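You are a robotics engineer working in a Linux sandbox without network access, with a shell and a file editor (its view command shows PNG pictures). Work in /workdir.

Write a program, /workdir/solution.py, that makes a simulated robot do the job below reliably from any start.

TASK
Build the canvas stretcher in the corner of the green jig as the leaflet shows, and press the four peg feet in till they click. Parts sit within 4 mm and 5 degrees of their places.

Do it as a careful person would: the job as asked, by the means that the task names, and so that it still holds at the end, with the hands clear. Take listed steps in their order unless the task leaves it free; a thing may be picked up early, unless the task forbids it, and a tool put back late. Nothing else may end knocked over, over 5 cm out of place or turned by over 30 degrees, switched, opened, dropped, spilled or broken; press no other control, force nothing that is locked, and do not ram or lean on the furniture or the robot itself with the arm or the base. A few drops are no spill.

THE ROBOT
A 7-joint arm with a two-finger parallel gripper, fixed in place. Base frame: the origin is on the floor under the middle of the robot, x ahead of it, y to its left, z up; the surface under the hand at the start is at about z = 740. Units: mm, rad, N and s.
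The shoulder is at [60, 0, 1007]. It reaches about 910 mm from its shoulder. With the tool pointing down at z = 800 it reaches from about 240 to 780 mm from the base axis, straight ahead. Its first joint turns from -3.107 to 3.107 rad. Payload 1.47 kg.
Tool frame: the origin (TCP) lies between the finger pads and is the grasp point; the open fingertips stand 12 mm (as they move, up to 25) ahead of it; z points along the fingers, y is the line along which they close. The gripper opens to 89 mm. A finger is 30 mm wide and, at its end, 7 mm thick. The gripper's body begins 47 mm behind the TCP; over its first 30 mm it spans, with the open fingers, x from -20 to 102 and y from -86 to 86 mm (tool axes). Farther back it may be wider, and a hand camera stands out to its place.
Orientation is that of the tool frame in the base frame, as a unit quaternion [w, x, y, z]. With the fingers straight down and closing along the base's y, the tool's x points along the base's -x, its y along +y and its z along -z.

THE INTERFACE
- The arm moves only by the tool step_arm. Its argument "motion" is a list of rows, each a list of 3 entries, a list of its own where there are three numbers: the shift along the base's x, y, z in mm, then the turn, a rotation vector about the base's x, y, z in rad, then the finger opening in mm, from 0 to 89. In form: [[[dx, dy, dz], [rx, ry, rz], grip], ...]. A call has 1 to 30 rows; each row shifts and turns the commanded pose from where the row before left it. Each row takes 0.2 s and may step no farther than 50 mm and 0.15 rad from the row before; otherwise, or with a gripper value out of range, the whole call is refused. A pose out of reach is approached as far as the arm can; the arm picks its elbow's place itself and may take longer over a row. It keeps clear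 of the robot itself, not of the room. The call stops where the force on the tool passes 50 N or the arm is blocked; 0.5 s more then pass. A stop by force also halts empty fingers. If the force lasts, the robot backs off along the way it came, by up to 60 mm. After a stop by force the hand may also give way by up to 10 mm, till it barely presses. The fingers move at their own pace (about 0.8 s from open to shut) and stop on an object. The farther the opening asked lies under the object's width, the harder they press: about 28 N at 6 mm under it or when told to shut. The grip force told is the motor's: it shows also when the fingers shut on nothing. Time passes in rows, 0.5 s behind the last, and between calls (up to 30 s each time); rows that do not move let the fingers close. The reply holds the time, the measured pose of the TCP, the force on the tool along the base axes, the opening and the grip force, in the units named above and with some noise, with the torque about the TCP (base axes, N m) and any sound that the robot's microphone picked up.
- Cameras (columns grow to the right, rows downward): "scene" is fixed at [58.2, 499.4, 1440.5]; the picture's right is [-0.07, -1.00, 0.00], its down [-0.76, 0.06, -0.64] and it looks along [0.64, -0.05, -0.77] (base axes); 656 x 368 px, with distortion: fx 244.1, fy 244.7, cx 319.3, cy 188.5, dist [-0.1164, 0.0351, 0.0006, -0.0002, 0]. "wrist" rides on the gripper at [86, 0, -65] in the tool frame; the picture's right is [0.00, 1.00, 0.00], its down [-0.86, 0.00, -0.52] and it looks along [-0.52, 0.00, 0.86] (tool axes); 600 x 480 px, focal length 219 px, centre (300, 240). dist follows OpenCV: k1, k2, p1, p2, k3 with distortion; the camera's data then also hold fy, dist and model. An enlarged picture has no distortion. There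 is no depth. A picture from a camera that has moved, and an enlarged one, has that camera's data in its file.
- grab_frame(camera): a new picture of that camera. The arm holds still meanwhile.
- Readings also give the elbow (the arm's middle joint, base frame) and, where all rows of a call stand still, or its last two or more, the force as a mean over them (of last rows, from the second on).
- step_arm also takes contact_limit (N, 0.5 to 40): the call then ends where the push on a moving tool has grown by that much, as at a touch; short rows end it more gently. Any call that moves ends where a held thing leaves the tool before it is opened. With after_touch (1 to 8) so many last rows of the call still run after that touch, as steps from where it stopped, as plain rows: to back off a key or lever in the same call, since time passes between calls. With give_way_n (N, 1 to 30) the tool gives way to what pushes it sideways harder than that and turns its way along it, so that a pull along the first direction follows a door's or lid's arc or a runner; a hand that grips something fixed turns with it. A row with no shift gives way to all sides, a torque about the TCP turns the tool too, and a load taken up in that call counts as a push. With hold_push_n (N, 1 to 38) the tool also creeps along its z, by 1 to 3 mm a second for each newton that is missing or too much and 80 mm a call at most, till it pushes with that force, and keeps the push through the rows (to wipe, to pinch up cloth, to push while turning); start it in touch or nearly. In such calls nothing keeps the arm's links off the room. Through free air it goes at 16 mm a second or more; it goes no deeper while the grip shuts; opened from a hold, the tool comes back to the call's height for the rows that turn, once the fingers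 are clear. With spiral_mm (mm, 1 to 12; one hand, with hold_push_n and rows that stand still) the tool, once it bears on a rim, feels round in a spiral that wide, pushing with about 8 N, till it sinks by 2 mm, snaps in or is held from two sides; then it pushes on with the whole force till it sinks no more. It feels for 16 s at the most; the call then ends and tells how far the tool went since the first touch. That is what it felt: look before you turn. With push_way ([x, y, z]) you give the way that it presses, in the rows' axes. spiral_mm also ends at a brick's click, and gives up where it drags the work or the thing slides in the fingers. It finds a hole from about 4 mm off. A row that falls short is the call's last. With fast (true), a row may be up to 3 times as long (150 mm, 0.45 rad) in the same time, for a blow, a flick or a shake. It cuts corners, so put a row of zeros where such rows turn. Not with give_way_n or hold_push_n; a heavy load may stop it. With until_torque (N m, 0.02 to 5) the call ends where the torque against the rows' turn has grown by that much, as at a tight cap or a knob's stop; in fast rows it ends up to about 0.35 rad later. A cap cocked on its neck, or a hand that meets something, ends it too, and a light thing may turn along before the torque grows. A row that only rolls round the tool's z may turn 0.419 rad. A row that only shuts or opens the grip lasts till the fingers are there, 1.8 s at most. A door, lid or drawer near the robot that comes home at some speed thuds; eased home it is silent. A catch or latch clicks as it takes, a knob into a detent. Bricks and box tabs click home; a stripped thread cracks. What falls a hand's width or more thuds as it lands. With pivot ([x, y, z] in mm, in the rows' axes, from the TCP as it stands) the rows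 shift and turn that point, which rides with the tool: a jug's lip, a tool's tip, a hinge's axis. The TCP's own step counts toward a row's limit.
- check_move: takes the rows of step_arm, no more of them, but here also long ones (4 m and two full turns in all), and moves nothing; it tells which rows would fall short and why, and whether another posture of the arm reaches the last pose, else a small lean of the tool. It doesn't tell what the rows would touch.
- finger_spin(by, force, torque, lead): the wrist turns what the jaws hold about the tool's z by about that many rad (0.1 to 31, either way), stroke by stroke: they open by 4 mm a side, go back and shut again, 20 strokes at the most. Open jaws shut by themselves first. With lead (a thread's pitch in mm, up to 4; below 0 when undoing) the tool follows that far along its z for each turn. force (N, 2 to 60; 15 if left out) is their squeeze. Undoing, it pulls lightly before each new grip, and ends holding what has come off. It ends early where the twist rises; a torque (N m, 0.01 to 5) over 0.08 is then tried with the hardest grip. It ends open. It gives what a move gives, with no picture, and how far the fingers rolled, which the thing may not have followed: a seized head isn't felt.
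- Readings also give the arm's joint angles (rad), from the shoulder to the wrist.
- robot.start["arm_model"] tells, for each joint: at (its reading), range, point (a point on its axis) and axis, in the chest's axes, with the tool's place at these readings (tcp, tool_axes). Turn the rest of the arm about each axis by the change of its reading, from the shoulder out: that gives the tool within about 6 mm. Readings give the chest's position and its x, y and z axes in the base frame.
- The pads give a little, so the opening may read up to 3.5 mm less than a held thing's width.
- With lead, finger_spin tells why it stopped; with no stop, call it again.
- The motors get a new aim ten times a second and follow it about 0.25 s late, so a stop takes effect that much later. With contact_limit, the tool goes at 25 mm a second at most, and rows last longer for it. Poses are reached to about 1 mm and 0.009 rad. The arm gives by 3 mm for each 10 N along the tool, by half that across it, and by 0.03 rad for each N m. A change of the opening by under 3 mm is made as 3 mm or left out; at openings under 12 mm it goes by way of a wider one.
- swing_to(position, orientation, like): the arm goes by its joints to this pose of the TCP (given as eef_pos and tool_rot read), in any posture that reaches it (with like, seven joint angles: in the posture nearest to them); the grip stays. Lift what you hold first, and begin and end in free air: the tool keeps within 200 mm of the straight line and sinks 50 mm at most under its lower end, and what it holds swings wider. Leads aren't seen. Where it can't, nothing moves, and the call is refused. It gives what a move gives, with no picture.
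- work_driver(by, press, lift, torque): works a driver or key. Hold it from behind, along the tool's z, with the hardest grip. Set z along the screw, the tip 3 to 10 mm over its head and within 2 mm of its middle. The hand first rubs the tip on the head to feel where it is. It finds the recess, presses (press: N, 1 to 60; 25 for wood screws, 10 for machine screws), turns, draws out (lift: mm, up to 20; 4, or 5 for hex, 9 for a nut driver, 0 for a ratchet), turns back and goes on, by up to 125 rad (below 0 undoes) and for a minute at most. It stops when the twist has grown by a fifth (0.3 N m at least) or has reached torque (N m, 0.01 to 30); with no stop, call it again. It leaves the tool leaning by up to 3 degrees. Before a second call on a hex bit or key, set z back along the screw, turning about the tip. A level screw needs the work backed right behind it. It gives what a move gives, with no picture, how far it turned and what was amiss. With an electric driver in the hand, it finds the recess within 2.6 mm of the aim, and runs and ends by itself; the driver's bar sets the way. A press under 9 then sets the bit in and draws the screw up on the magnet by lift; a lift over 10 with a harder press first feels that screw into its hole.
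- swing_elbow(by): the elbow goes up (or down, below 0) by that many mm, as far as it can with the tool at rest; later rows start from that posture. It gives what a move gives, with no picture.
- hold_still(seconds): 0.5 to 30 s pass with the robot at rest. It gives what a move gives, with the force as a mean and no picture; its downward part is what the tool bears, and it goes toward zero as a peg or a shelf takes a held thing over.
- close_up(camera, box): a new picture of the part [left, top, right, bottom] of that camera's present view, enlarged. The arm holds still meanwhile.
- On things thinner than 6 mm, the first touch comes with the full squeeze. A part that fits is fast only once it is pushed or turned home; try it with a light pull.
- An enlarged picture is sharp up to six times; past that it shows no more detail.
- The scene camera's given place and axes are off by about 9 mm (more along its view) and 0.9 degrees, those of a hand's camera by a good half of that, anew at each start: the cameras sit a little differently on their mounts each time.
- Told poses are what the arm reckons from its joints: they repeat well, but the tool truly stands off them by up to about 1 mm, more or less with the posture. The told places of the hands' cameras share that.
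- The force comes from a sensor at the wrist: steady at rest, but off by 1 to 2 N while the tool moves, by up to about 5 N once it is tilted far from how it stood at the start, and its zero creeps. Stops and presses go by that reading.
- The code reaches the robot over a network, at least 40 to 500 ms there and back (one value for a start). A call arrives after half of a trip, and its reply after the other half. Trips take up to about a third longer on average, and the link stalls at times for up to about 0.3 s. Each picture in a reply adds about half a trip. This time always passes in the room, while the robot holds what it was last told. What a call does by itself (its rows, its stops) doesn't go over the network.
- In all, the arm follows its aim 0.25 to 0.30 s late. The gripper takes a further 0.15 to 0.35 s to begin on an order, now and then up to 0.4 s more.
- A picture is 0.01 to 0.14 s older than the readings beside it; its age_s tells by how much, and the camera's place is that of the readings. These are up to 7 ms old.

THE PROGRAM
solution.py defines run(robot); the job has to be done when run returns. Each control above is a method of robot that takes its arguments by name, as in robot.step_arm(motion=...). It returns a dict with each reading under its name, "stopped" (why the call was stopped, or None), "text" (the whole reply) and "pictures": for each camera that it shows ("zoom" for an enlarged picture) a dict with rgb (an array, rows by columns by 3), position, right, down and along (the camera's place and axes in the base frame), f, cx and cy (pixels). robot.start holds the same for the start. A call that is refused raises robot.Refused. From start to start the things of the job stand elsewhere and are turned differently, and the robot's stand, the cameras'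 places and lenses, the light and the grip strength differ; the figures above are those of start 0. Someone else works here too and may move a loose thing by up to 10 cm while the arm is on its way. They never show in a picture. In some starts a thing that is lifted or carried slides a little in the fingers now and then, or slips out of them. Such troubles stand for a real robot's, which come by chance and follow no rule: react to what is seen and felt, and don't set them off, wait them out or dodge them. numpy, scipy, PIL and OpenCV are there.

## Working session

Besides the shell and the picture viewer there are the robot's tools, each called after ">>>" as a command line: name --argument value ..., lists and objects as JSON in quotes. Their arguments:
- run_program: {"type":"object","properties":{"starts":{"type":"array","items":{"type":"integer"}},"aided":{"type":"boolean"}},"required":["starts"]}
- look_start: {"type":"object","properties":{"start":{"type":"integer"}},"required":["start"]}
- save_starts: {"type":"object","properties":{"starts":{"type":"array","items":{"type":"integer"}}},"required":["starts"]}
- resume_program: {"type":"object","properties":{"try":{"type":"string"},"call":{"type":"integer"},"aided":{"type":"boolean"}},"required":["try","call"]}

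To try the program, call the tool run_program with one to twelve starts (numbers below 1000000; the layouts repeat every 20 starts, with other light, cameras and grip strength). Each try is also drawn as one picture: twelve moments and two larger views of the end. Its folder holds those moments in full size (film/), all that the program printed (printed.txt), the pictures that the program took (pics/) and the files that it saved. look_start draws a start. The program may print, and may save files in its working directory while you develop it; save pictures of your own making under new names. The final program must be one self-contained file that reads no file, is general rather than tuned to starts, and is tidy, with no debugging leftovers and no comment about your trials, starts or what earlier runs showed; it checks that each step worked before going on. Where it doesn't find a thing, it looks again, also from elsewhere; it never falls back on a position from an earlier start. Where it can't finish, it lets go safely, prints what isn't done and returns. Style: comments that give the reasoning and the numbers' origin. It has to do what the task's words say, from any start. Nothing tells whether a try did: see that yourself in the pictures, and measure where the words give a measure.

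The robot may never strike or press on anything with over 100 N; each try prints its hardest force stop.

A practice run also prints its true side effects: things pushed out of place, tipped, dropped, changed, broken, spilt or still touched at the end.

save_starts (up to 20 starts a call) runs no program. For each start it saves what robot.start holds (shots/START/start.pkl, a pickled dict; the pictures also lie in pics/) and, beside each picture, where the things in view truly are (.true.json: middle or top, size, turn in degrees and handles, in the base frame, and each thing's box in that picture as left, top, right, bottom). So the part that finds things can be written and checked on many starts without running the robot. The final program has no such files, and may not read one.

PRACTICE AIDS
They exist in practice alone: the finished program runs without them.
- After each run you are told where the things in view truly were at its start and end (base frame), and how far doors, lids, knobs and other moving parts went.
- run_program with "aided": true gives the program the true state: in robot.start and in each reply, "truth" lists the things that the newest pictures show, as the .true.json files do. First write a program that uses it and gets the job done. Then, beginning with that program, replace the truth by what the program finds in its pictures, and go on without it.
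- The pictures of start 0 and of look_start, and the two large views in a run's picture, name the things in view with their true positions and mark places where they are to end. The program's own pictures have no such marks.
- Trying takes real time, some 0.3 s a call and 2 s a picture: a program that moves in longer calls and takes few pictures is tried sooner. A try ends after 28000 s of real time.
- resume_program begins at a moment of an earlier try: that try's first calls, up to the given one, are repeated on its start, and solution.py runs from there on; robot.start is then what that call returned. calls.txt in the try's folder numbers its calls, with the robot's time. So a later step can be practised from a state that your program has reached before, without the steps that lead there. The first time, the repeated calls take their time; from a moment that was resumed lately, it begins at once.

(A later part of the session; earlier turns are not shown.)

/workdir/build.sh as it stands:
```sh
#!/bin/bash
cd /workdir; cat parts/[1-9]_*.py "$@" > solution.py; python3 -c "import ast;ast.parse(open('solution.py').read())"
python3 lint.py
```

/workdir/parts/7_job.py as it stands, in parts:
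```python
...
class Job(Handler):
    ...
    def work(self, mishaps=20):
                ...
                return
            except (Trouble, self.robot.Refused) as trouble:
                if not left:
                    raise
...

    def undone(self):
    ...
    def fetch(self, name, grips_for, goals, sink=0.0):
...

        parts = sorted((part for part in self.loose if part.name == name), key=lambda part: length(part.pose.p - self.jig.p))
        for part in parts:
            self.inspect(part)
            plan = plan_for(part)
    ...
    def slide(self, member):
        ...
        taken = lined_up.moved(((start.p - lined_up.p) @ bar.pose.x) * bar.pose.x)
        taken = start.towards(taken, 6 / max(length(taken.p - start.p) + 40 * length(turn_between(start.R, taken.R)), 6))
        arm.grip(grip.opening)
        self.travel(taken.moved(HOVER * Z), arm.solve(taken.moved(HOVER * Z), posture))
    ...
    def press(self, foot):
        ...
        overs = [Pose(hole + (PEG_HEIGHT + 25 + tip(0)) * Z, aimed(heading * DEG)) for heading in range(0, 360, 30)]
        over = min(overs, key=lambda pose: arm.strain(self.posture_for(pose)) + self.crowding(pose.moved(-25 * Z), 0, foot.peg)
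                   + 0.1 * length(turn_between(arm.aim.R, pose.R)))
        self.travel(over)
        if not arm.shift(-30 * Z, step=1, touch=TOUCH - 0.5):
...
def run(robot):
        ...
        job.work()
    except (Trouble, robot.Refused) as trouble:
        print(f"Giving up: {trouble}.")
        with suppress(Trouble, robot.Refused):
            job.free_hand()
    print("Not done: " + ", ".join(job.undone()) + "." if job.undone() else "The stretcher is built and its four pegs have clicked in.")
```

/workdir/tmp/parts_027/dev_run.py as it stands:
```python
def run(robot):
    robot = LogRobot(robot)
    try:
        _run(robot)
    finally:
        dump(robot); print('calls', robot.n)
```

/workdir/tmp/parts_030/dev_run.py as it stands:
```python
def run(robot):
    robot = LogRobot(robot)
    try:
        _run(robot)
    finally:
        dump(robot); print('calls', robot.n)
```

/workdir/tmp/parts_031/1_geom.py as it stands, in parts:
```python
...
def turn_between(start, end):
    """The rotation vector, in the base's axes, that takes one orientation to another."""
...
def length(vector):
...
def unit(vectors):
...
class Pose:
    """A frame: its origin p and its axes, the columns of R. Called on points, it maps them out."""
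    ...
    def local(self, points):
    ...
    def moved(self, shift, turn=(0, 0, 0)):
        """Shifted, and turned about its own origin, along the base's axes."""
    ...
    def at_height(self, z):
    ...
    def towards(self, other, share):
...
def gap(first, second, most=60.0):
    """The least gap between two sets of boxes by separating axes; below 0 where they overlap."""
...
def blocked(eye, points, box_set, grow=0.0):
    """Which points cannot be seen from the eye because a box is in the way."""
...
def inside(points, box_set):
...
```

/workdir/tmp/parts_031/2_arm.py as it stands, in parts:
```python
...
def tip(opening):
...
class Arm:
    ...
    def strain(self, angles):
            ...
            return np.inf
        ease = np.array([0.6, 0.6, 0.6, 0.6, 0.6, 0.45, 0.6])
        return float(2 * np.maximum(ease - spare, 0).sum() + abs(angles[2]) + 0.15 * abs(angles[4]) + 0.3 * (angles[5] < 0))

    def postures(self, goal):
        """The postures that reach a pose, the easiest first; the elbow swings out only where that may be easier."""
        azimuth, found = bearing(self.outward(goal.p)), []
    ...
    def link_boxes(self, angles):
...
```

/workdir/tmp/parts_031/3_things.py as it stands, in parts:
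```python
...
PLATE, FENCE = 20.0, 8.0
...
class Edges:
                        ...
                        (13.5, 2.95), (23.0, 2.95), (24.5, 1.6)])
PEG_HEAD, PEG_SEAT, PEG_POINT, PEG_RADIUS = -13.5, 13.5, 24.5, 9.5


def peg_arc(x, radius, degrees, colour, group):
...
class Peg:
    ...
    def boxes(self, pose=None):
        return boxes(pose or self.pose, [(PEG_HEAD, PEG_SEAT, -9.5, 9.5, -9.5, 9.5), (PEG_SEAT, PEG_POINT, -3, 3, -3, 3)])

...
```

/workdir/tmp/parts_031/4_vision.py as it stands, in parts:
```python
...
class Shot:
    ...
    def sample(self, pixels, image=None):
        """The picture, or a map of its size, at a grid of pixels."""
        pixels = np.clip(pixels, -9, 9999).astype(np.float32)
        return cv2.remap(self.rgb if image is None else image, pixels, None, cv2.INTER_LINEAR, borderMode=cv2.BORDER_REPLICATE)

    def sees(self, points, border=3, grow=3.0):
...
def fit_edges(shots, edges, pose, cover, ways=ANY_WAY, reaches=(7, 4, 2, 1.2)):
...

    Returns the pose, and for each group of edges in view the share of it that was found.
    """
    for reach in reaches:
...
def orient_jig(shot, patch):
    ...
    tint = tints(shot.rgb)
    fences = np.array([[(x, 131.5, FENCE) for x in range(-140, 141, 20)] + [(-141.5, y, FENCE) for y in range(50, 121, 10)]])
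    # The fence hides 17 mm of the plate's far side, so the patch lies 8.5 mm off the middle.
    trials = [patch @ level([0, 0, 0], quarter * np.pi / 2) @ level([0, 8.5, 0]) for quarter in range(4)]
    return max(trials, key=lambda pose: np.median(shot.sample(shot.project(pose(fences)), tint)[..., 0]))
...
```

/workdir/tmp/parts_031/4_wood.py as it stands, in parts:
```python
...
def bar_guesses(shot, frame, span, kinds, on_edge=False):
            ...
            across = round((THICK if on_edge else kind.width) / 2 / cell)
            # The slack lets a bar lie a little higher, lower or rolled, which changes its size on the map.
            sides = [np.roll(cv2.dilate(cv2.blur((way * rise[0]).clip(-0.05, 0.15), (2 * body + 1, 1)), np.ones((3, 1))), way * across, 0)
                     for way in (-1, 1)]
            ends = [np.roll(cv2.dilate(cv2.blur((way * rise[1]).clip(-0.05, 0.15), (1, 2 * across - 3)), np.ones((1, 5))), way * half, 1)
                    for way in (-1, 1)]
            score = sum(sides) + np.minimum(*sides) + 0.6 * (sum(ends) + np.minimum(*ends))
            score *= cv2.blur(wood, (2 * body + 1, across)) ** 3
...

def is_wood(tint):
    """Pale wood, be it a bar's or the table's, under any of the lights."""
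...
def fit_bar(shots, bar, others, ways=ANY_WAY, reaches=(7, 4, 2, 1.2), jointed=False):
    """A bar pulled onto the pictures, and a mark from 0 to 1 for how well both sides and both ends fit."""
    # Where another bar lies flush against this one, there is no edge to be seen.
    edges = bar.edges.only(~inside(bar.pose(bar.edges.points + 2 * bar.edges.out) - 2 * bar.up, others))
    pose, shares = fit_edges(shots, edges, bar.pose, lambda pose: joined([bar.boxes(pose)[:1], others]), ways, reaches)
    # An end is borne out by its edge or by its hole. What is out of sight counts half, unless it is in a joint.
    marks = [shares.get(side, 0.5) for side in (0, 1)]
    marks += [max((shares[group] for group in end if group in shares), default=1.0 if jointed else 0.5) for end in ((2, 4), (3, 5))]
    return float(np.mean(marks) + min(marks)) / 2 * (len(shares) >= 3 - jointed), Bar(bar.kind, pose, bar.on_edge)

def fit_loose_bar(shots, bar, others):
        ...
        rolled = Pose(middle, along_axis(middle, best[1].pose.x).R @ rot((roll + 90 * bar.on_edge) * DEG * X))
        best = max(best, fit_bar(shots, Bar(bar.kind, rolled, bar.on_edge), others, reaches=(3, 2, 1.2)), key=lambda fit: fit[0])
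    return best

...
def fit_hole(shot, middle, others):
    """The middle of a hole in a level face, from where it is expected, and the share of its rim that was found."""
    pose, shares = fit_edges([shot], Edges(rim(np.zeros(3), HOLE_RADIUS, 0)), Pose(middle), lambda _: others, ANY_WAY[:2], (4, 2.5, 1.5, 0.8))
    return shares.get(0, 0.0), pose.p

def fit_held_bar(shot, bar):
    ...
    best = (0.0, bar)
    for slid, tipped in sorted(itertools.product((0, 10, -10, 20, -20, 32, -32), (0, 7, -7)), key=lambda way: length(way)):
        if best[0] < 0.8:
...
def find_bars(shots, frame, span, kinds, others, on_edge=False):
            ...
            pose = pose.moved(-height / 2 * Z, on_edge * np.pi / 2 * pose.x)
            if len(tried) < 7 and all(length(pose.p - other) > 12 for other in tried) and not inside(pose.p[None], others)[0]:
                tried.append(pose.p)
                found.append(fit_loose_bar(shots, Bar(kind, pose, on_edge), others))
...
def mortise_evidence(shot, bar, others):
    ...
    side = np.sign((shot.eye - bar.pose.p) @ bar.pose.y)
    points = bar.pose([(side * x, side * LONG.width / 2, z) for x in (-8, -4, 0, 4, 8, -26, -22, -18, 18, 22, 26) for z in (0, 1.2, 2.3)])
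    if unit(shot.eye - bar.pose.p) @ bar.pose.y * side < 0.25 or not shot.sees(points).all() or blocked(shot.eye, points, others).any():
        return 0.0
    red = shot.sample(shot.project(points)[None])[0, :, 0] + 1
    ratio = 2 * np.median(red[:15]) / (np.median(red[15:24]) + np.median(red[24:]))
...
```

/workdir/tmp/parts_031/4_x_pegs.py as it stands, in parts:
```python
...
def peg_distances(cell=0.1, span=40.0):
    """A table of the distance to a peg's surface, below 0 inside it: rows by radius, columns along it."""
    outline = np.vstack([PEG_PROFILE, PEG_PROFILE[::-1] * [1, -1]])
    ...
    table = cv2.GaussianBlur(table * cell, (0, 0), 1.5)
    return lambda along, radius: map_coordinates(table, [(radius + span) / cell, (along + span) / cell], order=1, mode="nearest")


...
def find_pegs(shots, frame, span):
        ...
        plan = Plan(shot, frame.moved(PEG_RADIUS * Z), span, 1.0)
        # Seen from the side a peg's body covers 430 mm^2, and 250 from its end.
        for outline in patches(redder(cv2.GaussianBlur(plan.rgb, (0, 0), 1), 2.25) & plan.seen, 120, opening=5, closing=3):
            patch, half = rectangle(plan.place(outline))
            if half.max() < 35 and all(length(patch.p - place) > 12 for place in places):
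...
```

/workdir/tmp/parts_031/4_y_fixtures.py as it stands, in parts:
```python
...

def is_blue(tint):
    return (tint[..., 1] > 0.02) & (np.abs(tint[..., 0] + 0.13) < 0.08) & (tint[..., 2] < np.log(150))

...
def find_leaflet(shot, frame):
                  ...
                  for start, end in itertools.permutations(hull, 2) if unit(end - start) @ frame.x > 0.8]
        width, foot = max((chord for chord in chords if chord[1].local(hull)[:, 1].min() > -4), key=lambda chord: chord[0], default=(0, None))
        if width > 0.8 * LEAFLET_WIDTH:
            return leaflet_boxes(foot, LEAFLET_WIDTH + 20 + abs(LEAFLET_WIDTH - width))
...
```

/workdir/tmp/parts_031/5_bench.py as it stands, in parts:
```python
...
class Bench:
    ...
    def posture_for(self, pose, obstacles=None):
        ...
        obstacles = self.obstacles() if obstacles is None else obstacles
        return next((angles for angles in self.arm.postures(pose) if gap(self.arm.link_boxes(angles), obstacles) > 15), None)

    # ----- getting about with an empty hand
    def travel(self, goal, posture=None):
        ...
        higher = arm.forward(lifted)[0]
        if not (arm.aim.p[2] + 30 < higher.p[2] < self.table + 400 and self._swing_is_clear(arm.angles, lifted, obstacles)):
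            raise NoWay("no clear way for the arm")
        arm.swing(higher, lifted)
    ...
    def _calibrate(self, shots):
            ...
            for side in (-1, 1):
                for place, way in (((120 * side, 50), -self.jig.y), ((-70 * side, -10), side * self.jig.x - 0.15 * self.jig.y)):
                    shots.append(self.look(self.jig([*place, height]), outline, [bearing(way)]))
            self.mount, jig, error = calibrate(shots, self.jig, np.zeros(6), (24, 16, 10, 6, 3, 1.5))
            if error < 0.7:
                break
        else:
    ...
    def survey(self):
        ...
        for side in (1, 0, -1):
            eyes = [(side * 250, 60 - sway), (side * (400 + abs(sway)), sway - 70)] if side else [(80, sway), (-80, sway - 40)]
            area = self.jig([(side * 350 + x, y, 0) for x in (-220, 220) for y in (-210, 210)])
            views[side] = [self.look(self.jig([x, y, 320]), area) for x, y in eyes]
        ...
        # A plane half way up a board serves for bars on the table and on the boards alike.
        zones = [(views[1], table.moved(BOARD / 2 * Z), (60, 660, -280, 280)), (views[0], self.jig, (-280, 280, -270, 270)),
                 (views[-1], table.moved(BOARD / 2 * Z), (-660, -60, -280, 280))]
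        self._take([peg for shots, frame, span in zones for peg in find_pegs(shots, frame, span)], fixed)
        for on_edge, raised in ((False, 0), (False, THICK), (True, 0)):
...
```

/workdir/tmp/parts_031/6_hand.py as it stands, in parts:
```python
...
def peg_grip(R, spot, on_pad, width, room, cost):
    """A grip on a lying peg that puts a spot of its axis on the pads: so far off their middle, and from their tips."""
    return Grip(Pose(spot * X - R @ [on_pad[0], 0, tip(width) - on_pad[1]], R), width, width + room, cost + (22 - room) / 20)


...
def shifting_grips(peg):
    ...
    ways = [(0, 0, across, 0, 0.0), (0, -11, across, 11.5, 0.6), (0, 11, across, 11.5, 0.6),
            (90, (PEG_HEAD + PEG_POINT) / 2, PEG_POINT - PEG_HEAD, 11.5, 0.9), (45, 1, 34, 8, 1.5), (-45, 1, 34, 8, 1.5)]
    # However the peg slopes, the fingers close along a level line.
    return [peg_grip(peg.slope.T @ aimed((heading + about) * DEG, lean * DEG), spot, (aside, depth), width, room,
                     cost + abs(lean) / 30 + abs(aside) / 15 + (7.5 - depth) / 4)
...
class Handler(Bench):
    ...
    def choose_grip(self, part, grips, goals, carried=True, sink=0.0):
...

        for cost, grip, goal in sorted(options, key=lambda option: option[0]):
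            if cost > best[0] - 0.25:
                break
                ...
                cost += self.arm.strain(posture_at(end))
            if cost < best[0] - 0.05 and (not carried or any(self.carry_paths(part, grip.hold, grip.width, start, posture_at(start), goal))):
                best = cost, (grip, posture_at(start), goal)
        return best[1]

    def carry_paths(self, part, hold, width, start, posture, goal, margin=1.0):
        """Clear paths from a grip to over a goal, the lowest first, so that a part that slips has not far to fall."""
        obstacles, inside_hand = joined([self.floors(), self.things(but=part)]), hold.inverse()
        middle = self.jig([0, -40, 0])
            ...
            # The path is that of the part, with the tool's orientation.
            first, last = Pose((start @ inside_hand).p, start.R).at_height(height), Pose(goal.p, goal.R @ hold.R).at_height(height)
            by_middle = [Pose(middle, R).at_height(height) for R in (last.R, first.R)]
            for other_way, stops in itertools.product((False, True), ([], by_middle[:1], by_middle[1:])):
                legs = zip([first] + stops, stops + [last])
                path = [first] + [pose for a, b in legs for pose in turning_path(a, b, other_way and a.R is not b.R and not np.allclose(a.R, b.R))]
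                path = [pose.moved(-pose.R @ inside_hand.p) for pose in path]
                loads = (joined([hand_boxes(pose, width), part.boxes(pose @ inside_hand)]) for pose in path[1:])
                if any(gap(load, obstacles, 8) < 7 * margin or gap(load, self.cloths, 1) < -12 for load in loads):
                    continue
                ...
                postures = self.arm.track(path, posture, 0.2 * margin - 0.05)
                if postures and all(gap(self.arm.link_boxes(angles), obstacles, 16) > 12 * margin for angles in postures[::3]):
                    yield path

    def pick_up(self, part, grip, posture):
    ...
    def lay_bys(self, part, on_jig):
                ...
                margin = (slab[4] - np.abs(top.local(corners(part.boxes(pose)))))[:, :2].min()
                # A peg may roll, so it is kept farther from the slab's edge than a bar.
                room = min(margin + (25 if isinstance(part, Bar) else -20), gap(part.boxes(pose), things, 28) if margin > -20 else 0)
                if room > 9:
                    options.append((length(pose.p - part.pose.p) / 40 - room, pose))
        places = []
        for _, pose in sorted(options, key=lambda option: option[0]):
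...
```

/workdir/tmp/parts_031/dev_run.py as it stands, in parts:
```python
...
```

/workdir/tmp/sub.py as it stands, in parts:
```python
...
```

```bash
cd /workdir && rm -rf tmp/parts_032b && cp -r parts tmp/parts_032b && cat > tmp/e33.py <<'EOF'
import sys; sys.path.insert(0,'tmp')
from sub import *
# ---- arm
sub(A, '''        ease = np.array([0.6, 0.6, 0.6, 0.6, 0.6, 0.45, 0.6])
        return float(2 * np.maximum(ease - spare, 0).sum() + abs(angles[2]) + 0.15 * abs(angles[4]) + 0.3 * (angles[5] < 0))
''', '''        # Nearness to the stops counts most; then a swung elbow, a rolled forearm and a wrist bent back.
        cramped = np.maximum(np.array([0.6, 0.6, 0.6, 0.6, 0.6, 0.45, 0.6]) - spare, 0).sum()
        return float(2 * cramped + abs(angles[2]) + 0.15 * abs(angles[4]) + 0.3 * (angles[5] < 0))
''')
sub(A, '''        """The postures that reach a pose, the easiest first; the elbow swings out only where that may be easier."""''',
       '''        """The postures that reach a pose, the easiest first; the elbow swings out only where that may help."""''')
# ---- things
sub(T, '''        return boxes(pose or self.pose, [(PEG_HEAD, PEG_SEAT, -9.5, 9.5, -9.5, 9.5), (PEG_SEAT, PEG_POINT, -3, 3, -3, 3)])''',
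       '''        return boxes(pose or self.pose, PEG_SPANS)''')
sub(T, '''PEG_HEAD, PEG_SEAT, PEG_POINT, PEG_RADIUS = -13.5, 13.5, 24.5, 9.5
''', '''PEG_HEAD, PEG_SEAT, PEG_POINT, PEG_RADIUS = -13.5, 13.5, 24.5, 9.5
PEG_SPANS = [(PEG_HEAD, PEG_SEAT, *(-PEG_RADIUS, PEG_RADIUS) * 2), (PEG_SEAT, PEG_POINT, -3, 3, -3, 3)]
''')
# ---- vision
sub(V, '''        pixels = np.clip(pixels, -9, 9999).astype(np.float32)
        return cv2.remap(self.rgb if image is None else image, pixels, None, cv2.INTER_LINEAR, borderMode=cv2.BORDER_REPLICATE)
''', '''        image, pixels = self.rgb if image is None else image, np.clip(pixels, -9, 9999).astype(np.float32)
        return cv2.remap(image, pixels, None, cv2.INTER_LINEAR, borderMode=cv2.BORDER_REPLICATE)
''')
sub(V, '''    fences = np.array([[(x, 131.5, FENCE) for x in range(-140, 141, 20)] + [(-141.5, y, FENCE) for y in range(50, 121, 10)]])
''', '''    fences = np.array([[(x, 131.5, FENCE) for x in range(-140, 141, 20)]
                       + [(-141.5, y, FENCE) for y in range(50, 121, 10)]])     # along their middle lines
''')
sub(V, '''    Returns the pose, and for each group of edges in view the share of it that was found.
    """''', '''    The reaches, in mm, narrow from pass to pass. Returns the pose, and for each group of edges in view
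    the share of it that was found: within 0.8 mm and a pixel of the model, and above the grain.
    """''')
# ---- wood
sub(W, '''            # The slack lets a bar lie a little higher, lower or rolled, which changes its size on the map.
            sides = [np.roll(cv2.dilate(cv2.blur((way * rise[0]).clip(-0.05, 0.15), (2 * body + 1, 1)), np.ones((3, 1))), way * across, 0)
                     for way in (-1, 1)]
            ends = [np.roll(cv2.dilate(cv2.blur((way * rise[1]).clip(-0.05, 0.15), (1, 2 * across - 3)), np.ones((1, 5))), way * half, 1)
                    for way in (-1, 1)]
''', '''            sides = [np.roll(edge_score(way * rise[0], (2 * body + 1, 1), (3, 1)), way * across, 0) for way in (-1, 1)]
            ends = [np.roll(edge_score(way * rise[1], (1, 2 * across - 3), (1, 5)), way * half, 1) for way in (-1, 1)]
            # The weaker of two opposite edges counts twice, since a lone edge may be anything's.
''')
sub(W, '''def is_wood(tint):''', '''def edge_score(rise, extent, slack):
    """The mean rise of brightness along an edge, clipped so that no short, strong edge can stand in for it.

    The slack lets a bar lie a little higher, lower or rolled, which changes its size on the map.
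    """
    return cv2.dilate(cv2.blur(rise.clip(-0.05, 0.15), extent), np.ones(slack))


def is_wood(tint):''')
sub(W, '''    """A bar pulled onto the pictures, and a mark from 0 to 1 for how well both sides and both ends fit."""
''', '''    """A bar pulled onto the pictures, and a mark from 0 to 1 for how well both sides and both ends fit.

    The worst of the four makes half of the mark, so a fit that lacks one of them stays under 0.4.
    """
''')
sub(W, '''    marks = [shares.get(side, 0.5) for side in (0, 1)]
    marks += [max((shares[group] for group in end if group in shares), default=1.0 if jointed else 0.5) for end in ((2, 4), (3, 5))]
''', '''    unseen_end = 1.0 if jointed else 0.5
    marks = [shares.get(side, 0.5) for side in (0, 1)]
    marks += [max((shares[group] for group in end if group in shares), default=unseen_end) for end in ((2, 4), (3, 5))]
''')
sub(W, '''        best = max(best, fit_bar(shots, Bar(bar.kind, rolled, bar.on_edge), others, reaches=(3, 2, 1.2)), key=lambda fit: fit[0])
''', '''        trial = fit_bar(shots, Bar(bar.kind, rolled, bar.on_edge), others, reaches=(3, 2, 1.2))
        best = trial if trial[0] > best[0] else best
''')
sub(W, '''    """The middle of a hole in a level face, from where it is expected, and the share of its rim that was found."""
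    pose, shares = fit_edges([shot], Edges(rim(np.zeros(3), HOLE_RADIUS, 0)), Pose(middle), lambda _: others, ANY_WAY[:2], (4, 2.5, 1.5, 0.8))
''', '''    """The share of a hole's rim that was found in a level face, and its middle, from where it is expected."""
    edges = Edges(rim(np.zeros(3), HOLE_RADIUS, 0))
    pose, shares = fit_edges([shot], edges, Pose(middle), lambda _: others, ANY_WAY[:2], (4, 2.5, 1.5, 0.8))
''')
sub(W, '''    for slid, tipped in sorted(itertools.product((0, 10, -10, 20, -20, 32, -32), (0, 7, -7)), key=lambda way: length(way)):''',
       '''    for slid, tipped in sorted(itertools.product((0, 10, -10, 20, -20, 32, -32), (0, 7, -7)), key=length):''')
sub(W, '''            if len(tried) < 7 and all(length(pose.p - other) > 12 for other in tried) and not inside(pose.p[None], others)[0]:
''', '''            new = all(length(pose.p - other) > 12 for other in tried)
            if new and len(tried) < 7 and not inside(pose.p[None], others)[0]:
''')
sub(W, '''    points = bar.pose([(side * x, side * LONG.width / 2, z) for x in (-8, -4, 0, 4, 8, -26, -22, -18, 18, 22, 26) for z in (0, 1.2, 2.3)])
    if unit(shot.eye - bar.pose.p) @ bar.pose.y * side < 0.25 or not shot.sees(points).all() or blocked(shot.eye, points, others).any():
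        return 0.0
''', '''    within, beside = (-8, -4, 0, 4, 8), (-26, -22, -18, 18, 22, 26)
    points = bar.pose([(side * x, side * LONG.width / 2, z) for x in within + beside for z in (0, 1.2, 2.3)])
    too_steep = unit(shot.eye - bar.pose.p) @ bar.pose.y * side < 0.25
    if too_steep or not shot.sees(points).all() or blocked(shot.eye, points, others).any():
        return 0.0
''')
# ---- pegs
sub(P, '''    return lambda along, radius: map_coordinates(table, [(radius + span) / cell, (along + span) / cell], order=1, mode="nearest")
''', '''
    def distance(along, radius):
        return map_coordinates(table, [(radius + span) / cell, (along + span) / cell], order=1, mode="nearest")

    return distance
''')
sub(P, '''    """A table of the distance to a peg's surface, below 0 inside it: rows by radius, columns along it."""''',
       '''    """The distance to a peg's surface, below 0 inside it, as a function that looks it up in a table."""''')
sub(P, '''        # Seen from the side a peg's body covers 430 mm^2, and 250 from its end.
        for outline in patches(redder(cv2.GaussianBlur(plan.rgb, (0, 0), 1), 2.25) & plan.seen, 120, opening=5, closing=3):
''', '''        red = redder(cv2.GaussianBlur(plan.rgb, (0, 0), 1), 2.25) & plan.seen
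        # Seen from the side a peg's body covers 430 mm^2, and 250 from its end.
        for outline in patches(red, 120, opening=5, closing=3):
''')
# ---- fixtures
sub(F, '''        width, foot = max((chord for chord in chords if chord[1].local(hull)[:, 1].min() > -4), key=lambda chord: chord[0], default=(0, None))
''', '''        chords = [(width, foot) for width, foot in chords if foot.local(hull)[:, 1].min() > -4]
        width, foot = max(chords, key=lambda chord: chord[0], default=(0, None))
''')
sub(F, '''def is_blue(tint):
''', '''# The limits below lie between the tints measured on these things, with the colour gains applied.

def is_blue(tint):
''')
# ---- bench
sub(B, '''        return next((angles for angles in self.arm.postures(pose) if gap(self.arm.link_boxes(angles), obstacles) > 15), None)
''', '''        clear = (angles for angles in self.arm.postures(pose) if gap(self.arm.link_boxes(angles), obstacles) > 15)
        return next(clear, None)
''')
sub(B, '''        if not (arm.aim.p[2] + 30 < higher.p[2] < self.table + 400 and self._swing_is_clear(arm.angles, lifted, obstacles)):
''', '''        helps = arm.aim.p[2] + 30 < higher.p[2] < self.table + 400
        if not (helps and self._swing_is_clear(arm.angles, lifted, obstacles)):
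''')
sub(B, '''                for place, way in (((120 * side, 50), -self.jig.y), ((-70 * side, -10), side * self.jig.x - 0.15 * self.jig.y)):
''', '''                sideways = side * self.jig.x - 0.15 * self.jig.y
                for place, way in (((120 * side, 50), -self.jig.y), ((-70 * side, -10), sideways)):
''')
sub(B, '''            if error < 0.7:
''', '''            if error < 0.7:     # mm: about a pixel from this height
''')
sub(B, '''            eyes = [(side * 250, 60 - sway), (side * (400 + abs(sway)), sway - 70)] if side else [(80, sway), (-80, sway - 40)]
''', '''            eyes = ([(side * 250, 60 - sway), (side * (400 + abs(sway)), sway - 70)] if side
                    else [(80, sway), (-80, sway - 40)])
''')
sub(B, '''        zones = [(views[1], table.moved(BOARD / 2 * Z), (60, 660, -280, 280)), (views[0], self.jig, (-280, 280, -270, 270)),
''', '''        zones = [(views[1], table.moved(BOARD / 2 * Z), (60, 660, -280, 280)),
                 (views[0], self.jig, (-280, 280, -270, 270)),
''')
# ---- hand
sub(H, '''    """A grip on a lying peg that puts a spot of its axis on the pads: so far off their middle, and from their tips."""
    return Grip(Pose(spot * X - R @ [on_pad[0], 0, tip(width) - on_pad[1]], R), width, width + room, cost + (22 - room) / 20)
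''', '''    """A grip on a lying peg that puts a spot of its axis on the pads: so far off their middle and their tips."""
    hold = Pose(spot * X - R @ [on_pad[0], 0, tip(width) - on_pad[1]], R)
    return Grip(hold, width, width + room, cost + (22 - room) / 20)
''')
sub(H, '''            (90, (PEG_HEAD + PEG_POINT) / 2, PEG_POINT - PEG_HEAD, 11.5, 0.9), (45, 1, 34, 8, 1.5), (-45, 1, 34, 8, 1.5)]
''', '''            (90, (PEG_HEAD + PEG_POINT) / 2, PEG_POINT - PEG_HEAD, 11.5, 0.9),
            (45, 1, 34, 8, 1.5), (-45, 1, 34, 8, 1.5)]
''')
sub(H, '''            if cost < best[0] - 0.05 and (not carried or any(self.carry_paths(part, grip.hold, grip.width, start, posture_at(start), goal))):
                best = cost, (grip, posture_at(start), goal)
''', '''            if cost < best[0] - 0.05:
                if not carried or any(self.carry_paths(part, grip.hold, grip.width, start, posture_at(start), goal)):
                    best = cost, (grip, posture_at(start), goal)
''')
sub(H, '''        for cost, grip, goal in sorted(options, key=lambda option: option[0]):
''', '''        # The dearer checks come last, and only while a grip can still beat the best one by a fair margin.
        for cost, grip, goal in sorted(options, key=lambda option: option[0]):
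''')
sub(H, '''        """Clear paths from a grip to over a goal, the lowest first, so that a part that slips has not far to fall."""
''', '''        """Clear paths from a grip to over a goal, the lowest first: a part that slips has then not far to fall.

        The heights take a part over the fences, the frame, a peg in the frame, and then over anything.
        """
''')
sub(H, '''            first, last = Pose((start @ inside_hand).p, start.R).at_height(height), Pose(goal.p, goal.R @ hold.R).at_height(height)
''', '''            first = Pose((start @ inside_hand).p, start.R).at_height(height)
            last = Pose(goal.p, goal.R @ hold.R).at_height(height)
''')
sub(H, '''                legs = zip([first] + stops, stops + [last])
                path = [first] + [pose for a, b in legs for pose in turning_path(a, b, other_way and a.R is not b.R and not np.allclose(a.R, b.R))]
''', '''                path = [first]
                for a, b in zip([first] + stops, stops + [last]):
                    path += turning_path(a, b, other_way and not np.allclose(a.R, b.R))
''')
sub(H, '''                if postures and all(gap(self.arm.link_boxes(angles), obstacles, 16) > 12 * margin for angles in postures[::3]):
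''', '''                if postures and all(gap(self.arm.link_boxes(angles), obstacles, 16) > 12 * margin
                                    for angles in postures[::3]):
''')
sub(H, '''                # A peg may roll, so it is kept farther from the slab's edge than a bar.
                room = min(margin + (25 if isinstance(part, Bar) else -20), gap(part.boxes(pose), things, 28) if margin > -20 else 0)
                if room > 9:
                    options.append((length(pose.p - part.pose.p) / 40 - room, pose))
''', '''                # A bar may jut out over the slab's edge; a peg may roll, so it is kept well inside.
                room = margin + (25 if isinstance(part, Bar) else -20)
                if room > 9 and (room := min(room, gap(part.boxes(pose), things, 28))) > 9:
                    options.append((length(pose.p - part.pose.p) / 40 - room, pose))
''')
# ---- job
sub(J, '''        parts = sorted((part for part in self.loose if part.name == name), key=lambda part: length(part.pose.p - self.jig.p))
        for part in parts:
''', '''        parts = [part for part in self.loose if part.name == name]
        for part in sorted(parts, key=lambda part: length(part.pose.p - self.jig.p)):
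''')
sub(J, '''        taken = start.towards(taken, 6 / max(length(taken.p - start.p) + 40 * length(turn_between(start.R, taken.R)), 6))
''', '''        drawn = length(taken.p - start.p) + 40 * length(turn_between(start.R, taken.R))
        taken = start.towards(taken, 6 / max(drawn, 6))
''')
sub(J, '''        over = min(overs, key=lambda pose: arm.strain(self.posture_for(pose)) + self.crowding(pose.moved(-25 * Z), 0, foot.peg)
                   + 0.1 * length(turn_between(arm.aim.R, pose.R)))
''', '''        over = min(overs, key=lambda pose: arm.strain(self.posture_for(pose))
                   + self.crowding(pose.moved(-25 * Z), 0, foot.peg) + 0.1 * length(turn_between(arm.aim.R, pose.R)))
''')
sub(J, '''    print("Not done: " + ", ".join(job.undone()) + "." if job.undone() else "The stretcher is built and its four pegs have clicked in.")
''', '''    if job.undone():
        print(f"Not done: {', '.join(job.undone())}.")
    else:
        print("The stretcher is built and its four pegs have clicked in.")
''')
sub(J, '''            except (Trouble, self.robot.Refused) as trouble:
''', '''            # A fit to a picture that shows nothing of its model ends in a ValueError.
            except (Trouble, self.robot.Refused, ValueError) as trouble:
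''')
sub(J, '''    except (Trouble, robot.Refused) as trouble:
        print(f"Giving up''', '''    except (Trouble, robot.Refused, ValueError) as trouble:
        print(f"Giving up''')
EOF
python3 tmp/e33.py && ./build.sh && python3 lint.py u; awk 'length>120 {print FILENAME":"FNR": "$0}' parts/[1-7]_*.py | cut -c1-230; cat tmp/plans.py | head -40; cat py
```

```text
unused ['run'] [] []
"""Planning regression: for each checkpoint where a part gets fetched, plan for all loose parts of that name."""
from st import *
import time, re
S=S_
for run in sys.argv[1:]:
  for d in sorted(glob.glob('/workdir/runs/%s*'%run)):
    name=os.path.basename(d); log=open(d+'/log.txt').read()
    out=[]; t0=time.process_time()
    for n,what in re.findall(r'## CHECKPOINT (\d+) *\n## (bring|plant)',log):
        b=offline(name,int(n))
        if what=='bring':
            m=next(m for m in b.members if not m.home)
            berth=b.place_of(m).moved(b.jig.R@m.berth); goals=[berth] if m.kind is S.LONG else [berth,berth@S.level([0,0,0],np.pi)]
            parts=[p for p in b.loose if p.name==m.kind.name]; gr=S.bar_grips; sink=0
        else:
            foot=next(f for f in b.feet if not f.home)
            goals=[S.Pose(foot.hole+(PEG_POINT+1)*Z,b.jig.R@rot(a*DEG*Z)@rot(np.pi/2*Y)) for a in range(0,360,30)]
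            parts=[p for p in b.loose if p.name==S.Peg.name]; gr=lambda _:S.planting_grips(); sink=9.
        p=min(parts,key=lambda p:length(p.pose.p-b.jig.p))
        r=b.choose_grip(p,gr(p),goals,sink=sink)
        out.append('%s%s:%s'%(what[0],n,'-' if not r else '%.1f/%.1f%s'%(r[0].cost,b.arm.strain(r[1]),'e' if r[1][2] else '')))
    print(name[4:],'%.0fs'%(time.process_time()-t0),' '.join(out),flush=True)
#!/bin/bash
cd /workdir; PYTHONPATH=/workdir:$PYTHONPATH exec python3 "$@"
```

```bash
cd /workdir && sed -i 's/shows nothing of its model ends in a ValueError/shows nothing of its model may end in a ValueError/' parts/7_job.py && head -30 tmp/st.py | cut -c1-200; ./build.sh parts/dev_log.py parts/dev_run.py; cd tmp && (../py plans.py 032_start42 032_start44 032_start47 > new_plans.txt; cat new_plans.txt)
```

```text
from off import *
import solution as S_, io
def state(run, n):
    class R: pass
    with open(glob.glob('/workdir/runs/%s*/state_%d.pkl'%(run,n))[0],'rb') as f:
        return S_._U(f).load()
def offline(run, n, angles=None):
    """A Job from a checkpoint, with a dummy robot (planning only)."""
    st = state(run, n)
    class R: Refused = Exception
    r = R(); aim = st.pop('_aim'); q = Rotation.from_matrix(aim.R).as_quat()
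    r.start = {**st.pop('_model'), 'eef_pos': aim.p, 'tool_rot': [q[3], *q[:3]], 'width': st.pop('_opening'), 'joint angles': angles if angles is not None else [0]*7}
    b = S_.Job(r); b.__dict__.update(st); return b
python3.13: can't open file '/workdir/plans.py': [Errno 2] No such file or directory
```

```bash
cd /workdir && ./py tmp/plans.py 032_start42 032_start44 032_start47 > tmp/new_plans.txt; cat tmp/parts_032b/[1-9]_*.py parts/dev_log.py parts/dev_run.py > solution.py; ./py tmp/plans.py 032_start42 032_start44 032_start47 > tmp/old_plans.txt; ./build.sh parts/dev_log.py parts/dev_run.py; cat tmp/new_plans.txt tmp/old_plans.txt
```

```text
start42 9s b55:0.3/0.0 b99:0.0/0.0 b188:0.0/0.0 b306:0.0/0.0 b364:0.0/0.2 p425:0.0/0.1 p474:- p498:0.0/0.1 p548:0.9/0.1 p599:0.4/0.1
start44 6s b54:0.0/0.0 b98:0.0/0.0 b155:0.5/0.2 b257:0.0/0.1 b316:0.0/0.0 p360:0.0/0.1 p411:- p435:0.0/0.0 p468:- p493:0.0/0.0 p539:0.0/0.4 p584:0.0/0.1
start47 13s b54:0.0/0.0 b98:0.0/0.0 b233:0.0/0.0 b321:0.0/0.0 b379:0.0/0.0 p423:0.0/0.0 p487:- p512:0.0/0.0 p556:0.0/0.0 p600:0.0/0.9e p633:0.0/0.6
start42 11s b55:0.3/0.0 b99:0.0/0.0 b188:0.0/0.0 b306:0.0/0.0 b364:0.0/0.2 p425:0.0/0.1 p474:- p498:0.0/0.1 p548:0.9/0.1 p599:0.4/0.1
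start44 6s b54:0.0/0.0 b98:0.0/0.0 b155:0.5/0.2 b257:0.0/0.1 b316:0.0/0.0 p360:0.0/0.1 p411:- p435:0.0/0.0 p468:- p493:0.0/0.0 p539:0.0/0.4 p584:0.0/0.1
start47 13s b54:0.0/0.0 b98:0.0/0.0 b233:0.0/0.0 b321:0.0/0.0 b379:0.0/0.0 p423:0.0/0.0 p487:- p512:0.0/0.0 p556:0.0/0.0 p600:0.0/0.9e p633:0.0/0.6
```

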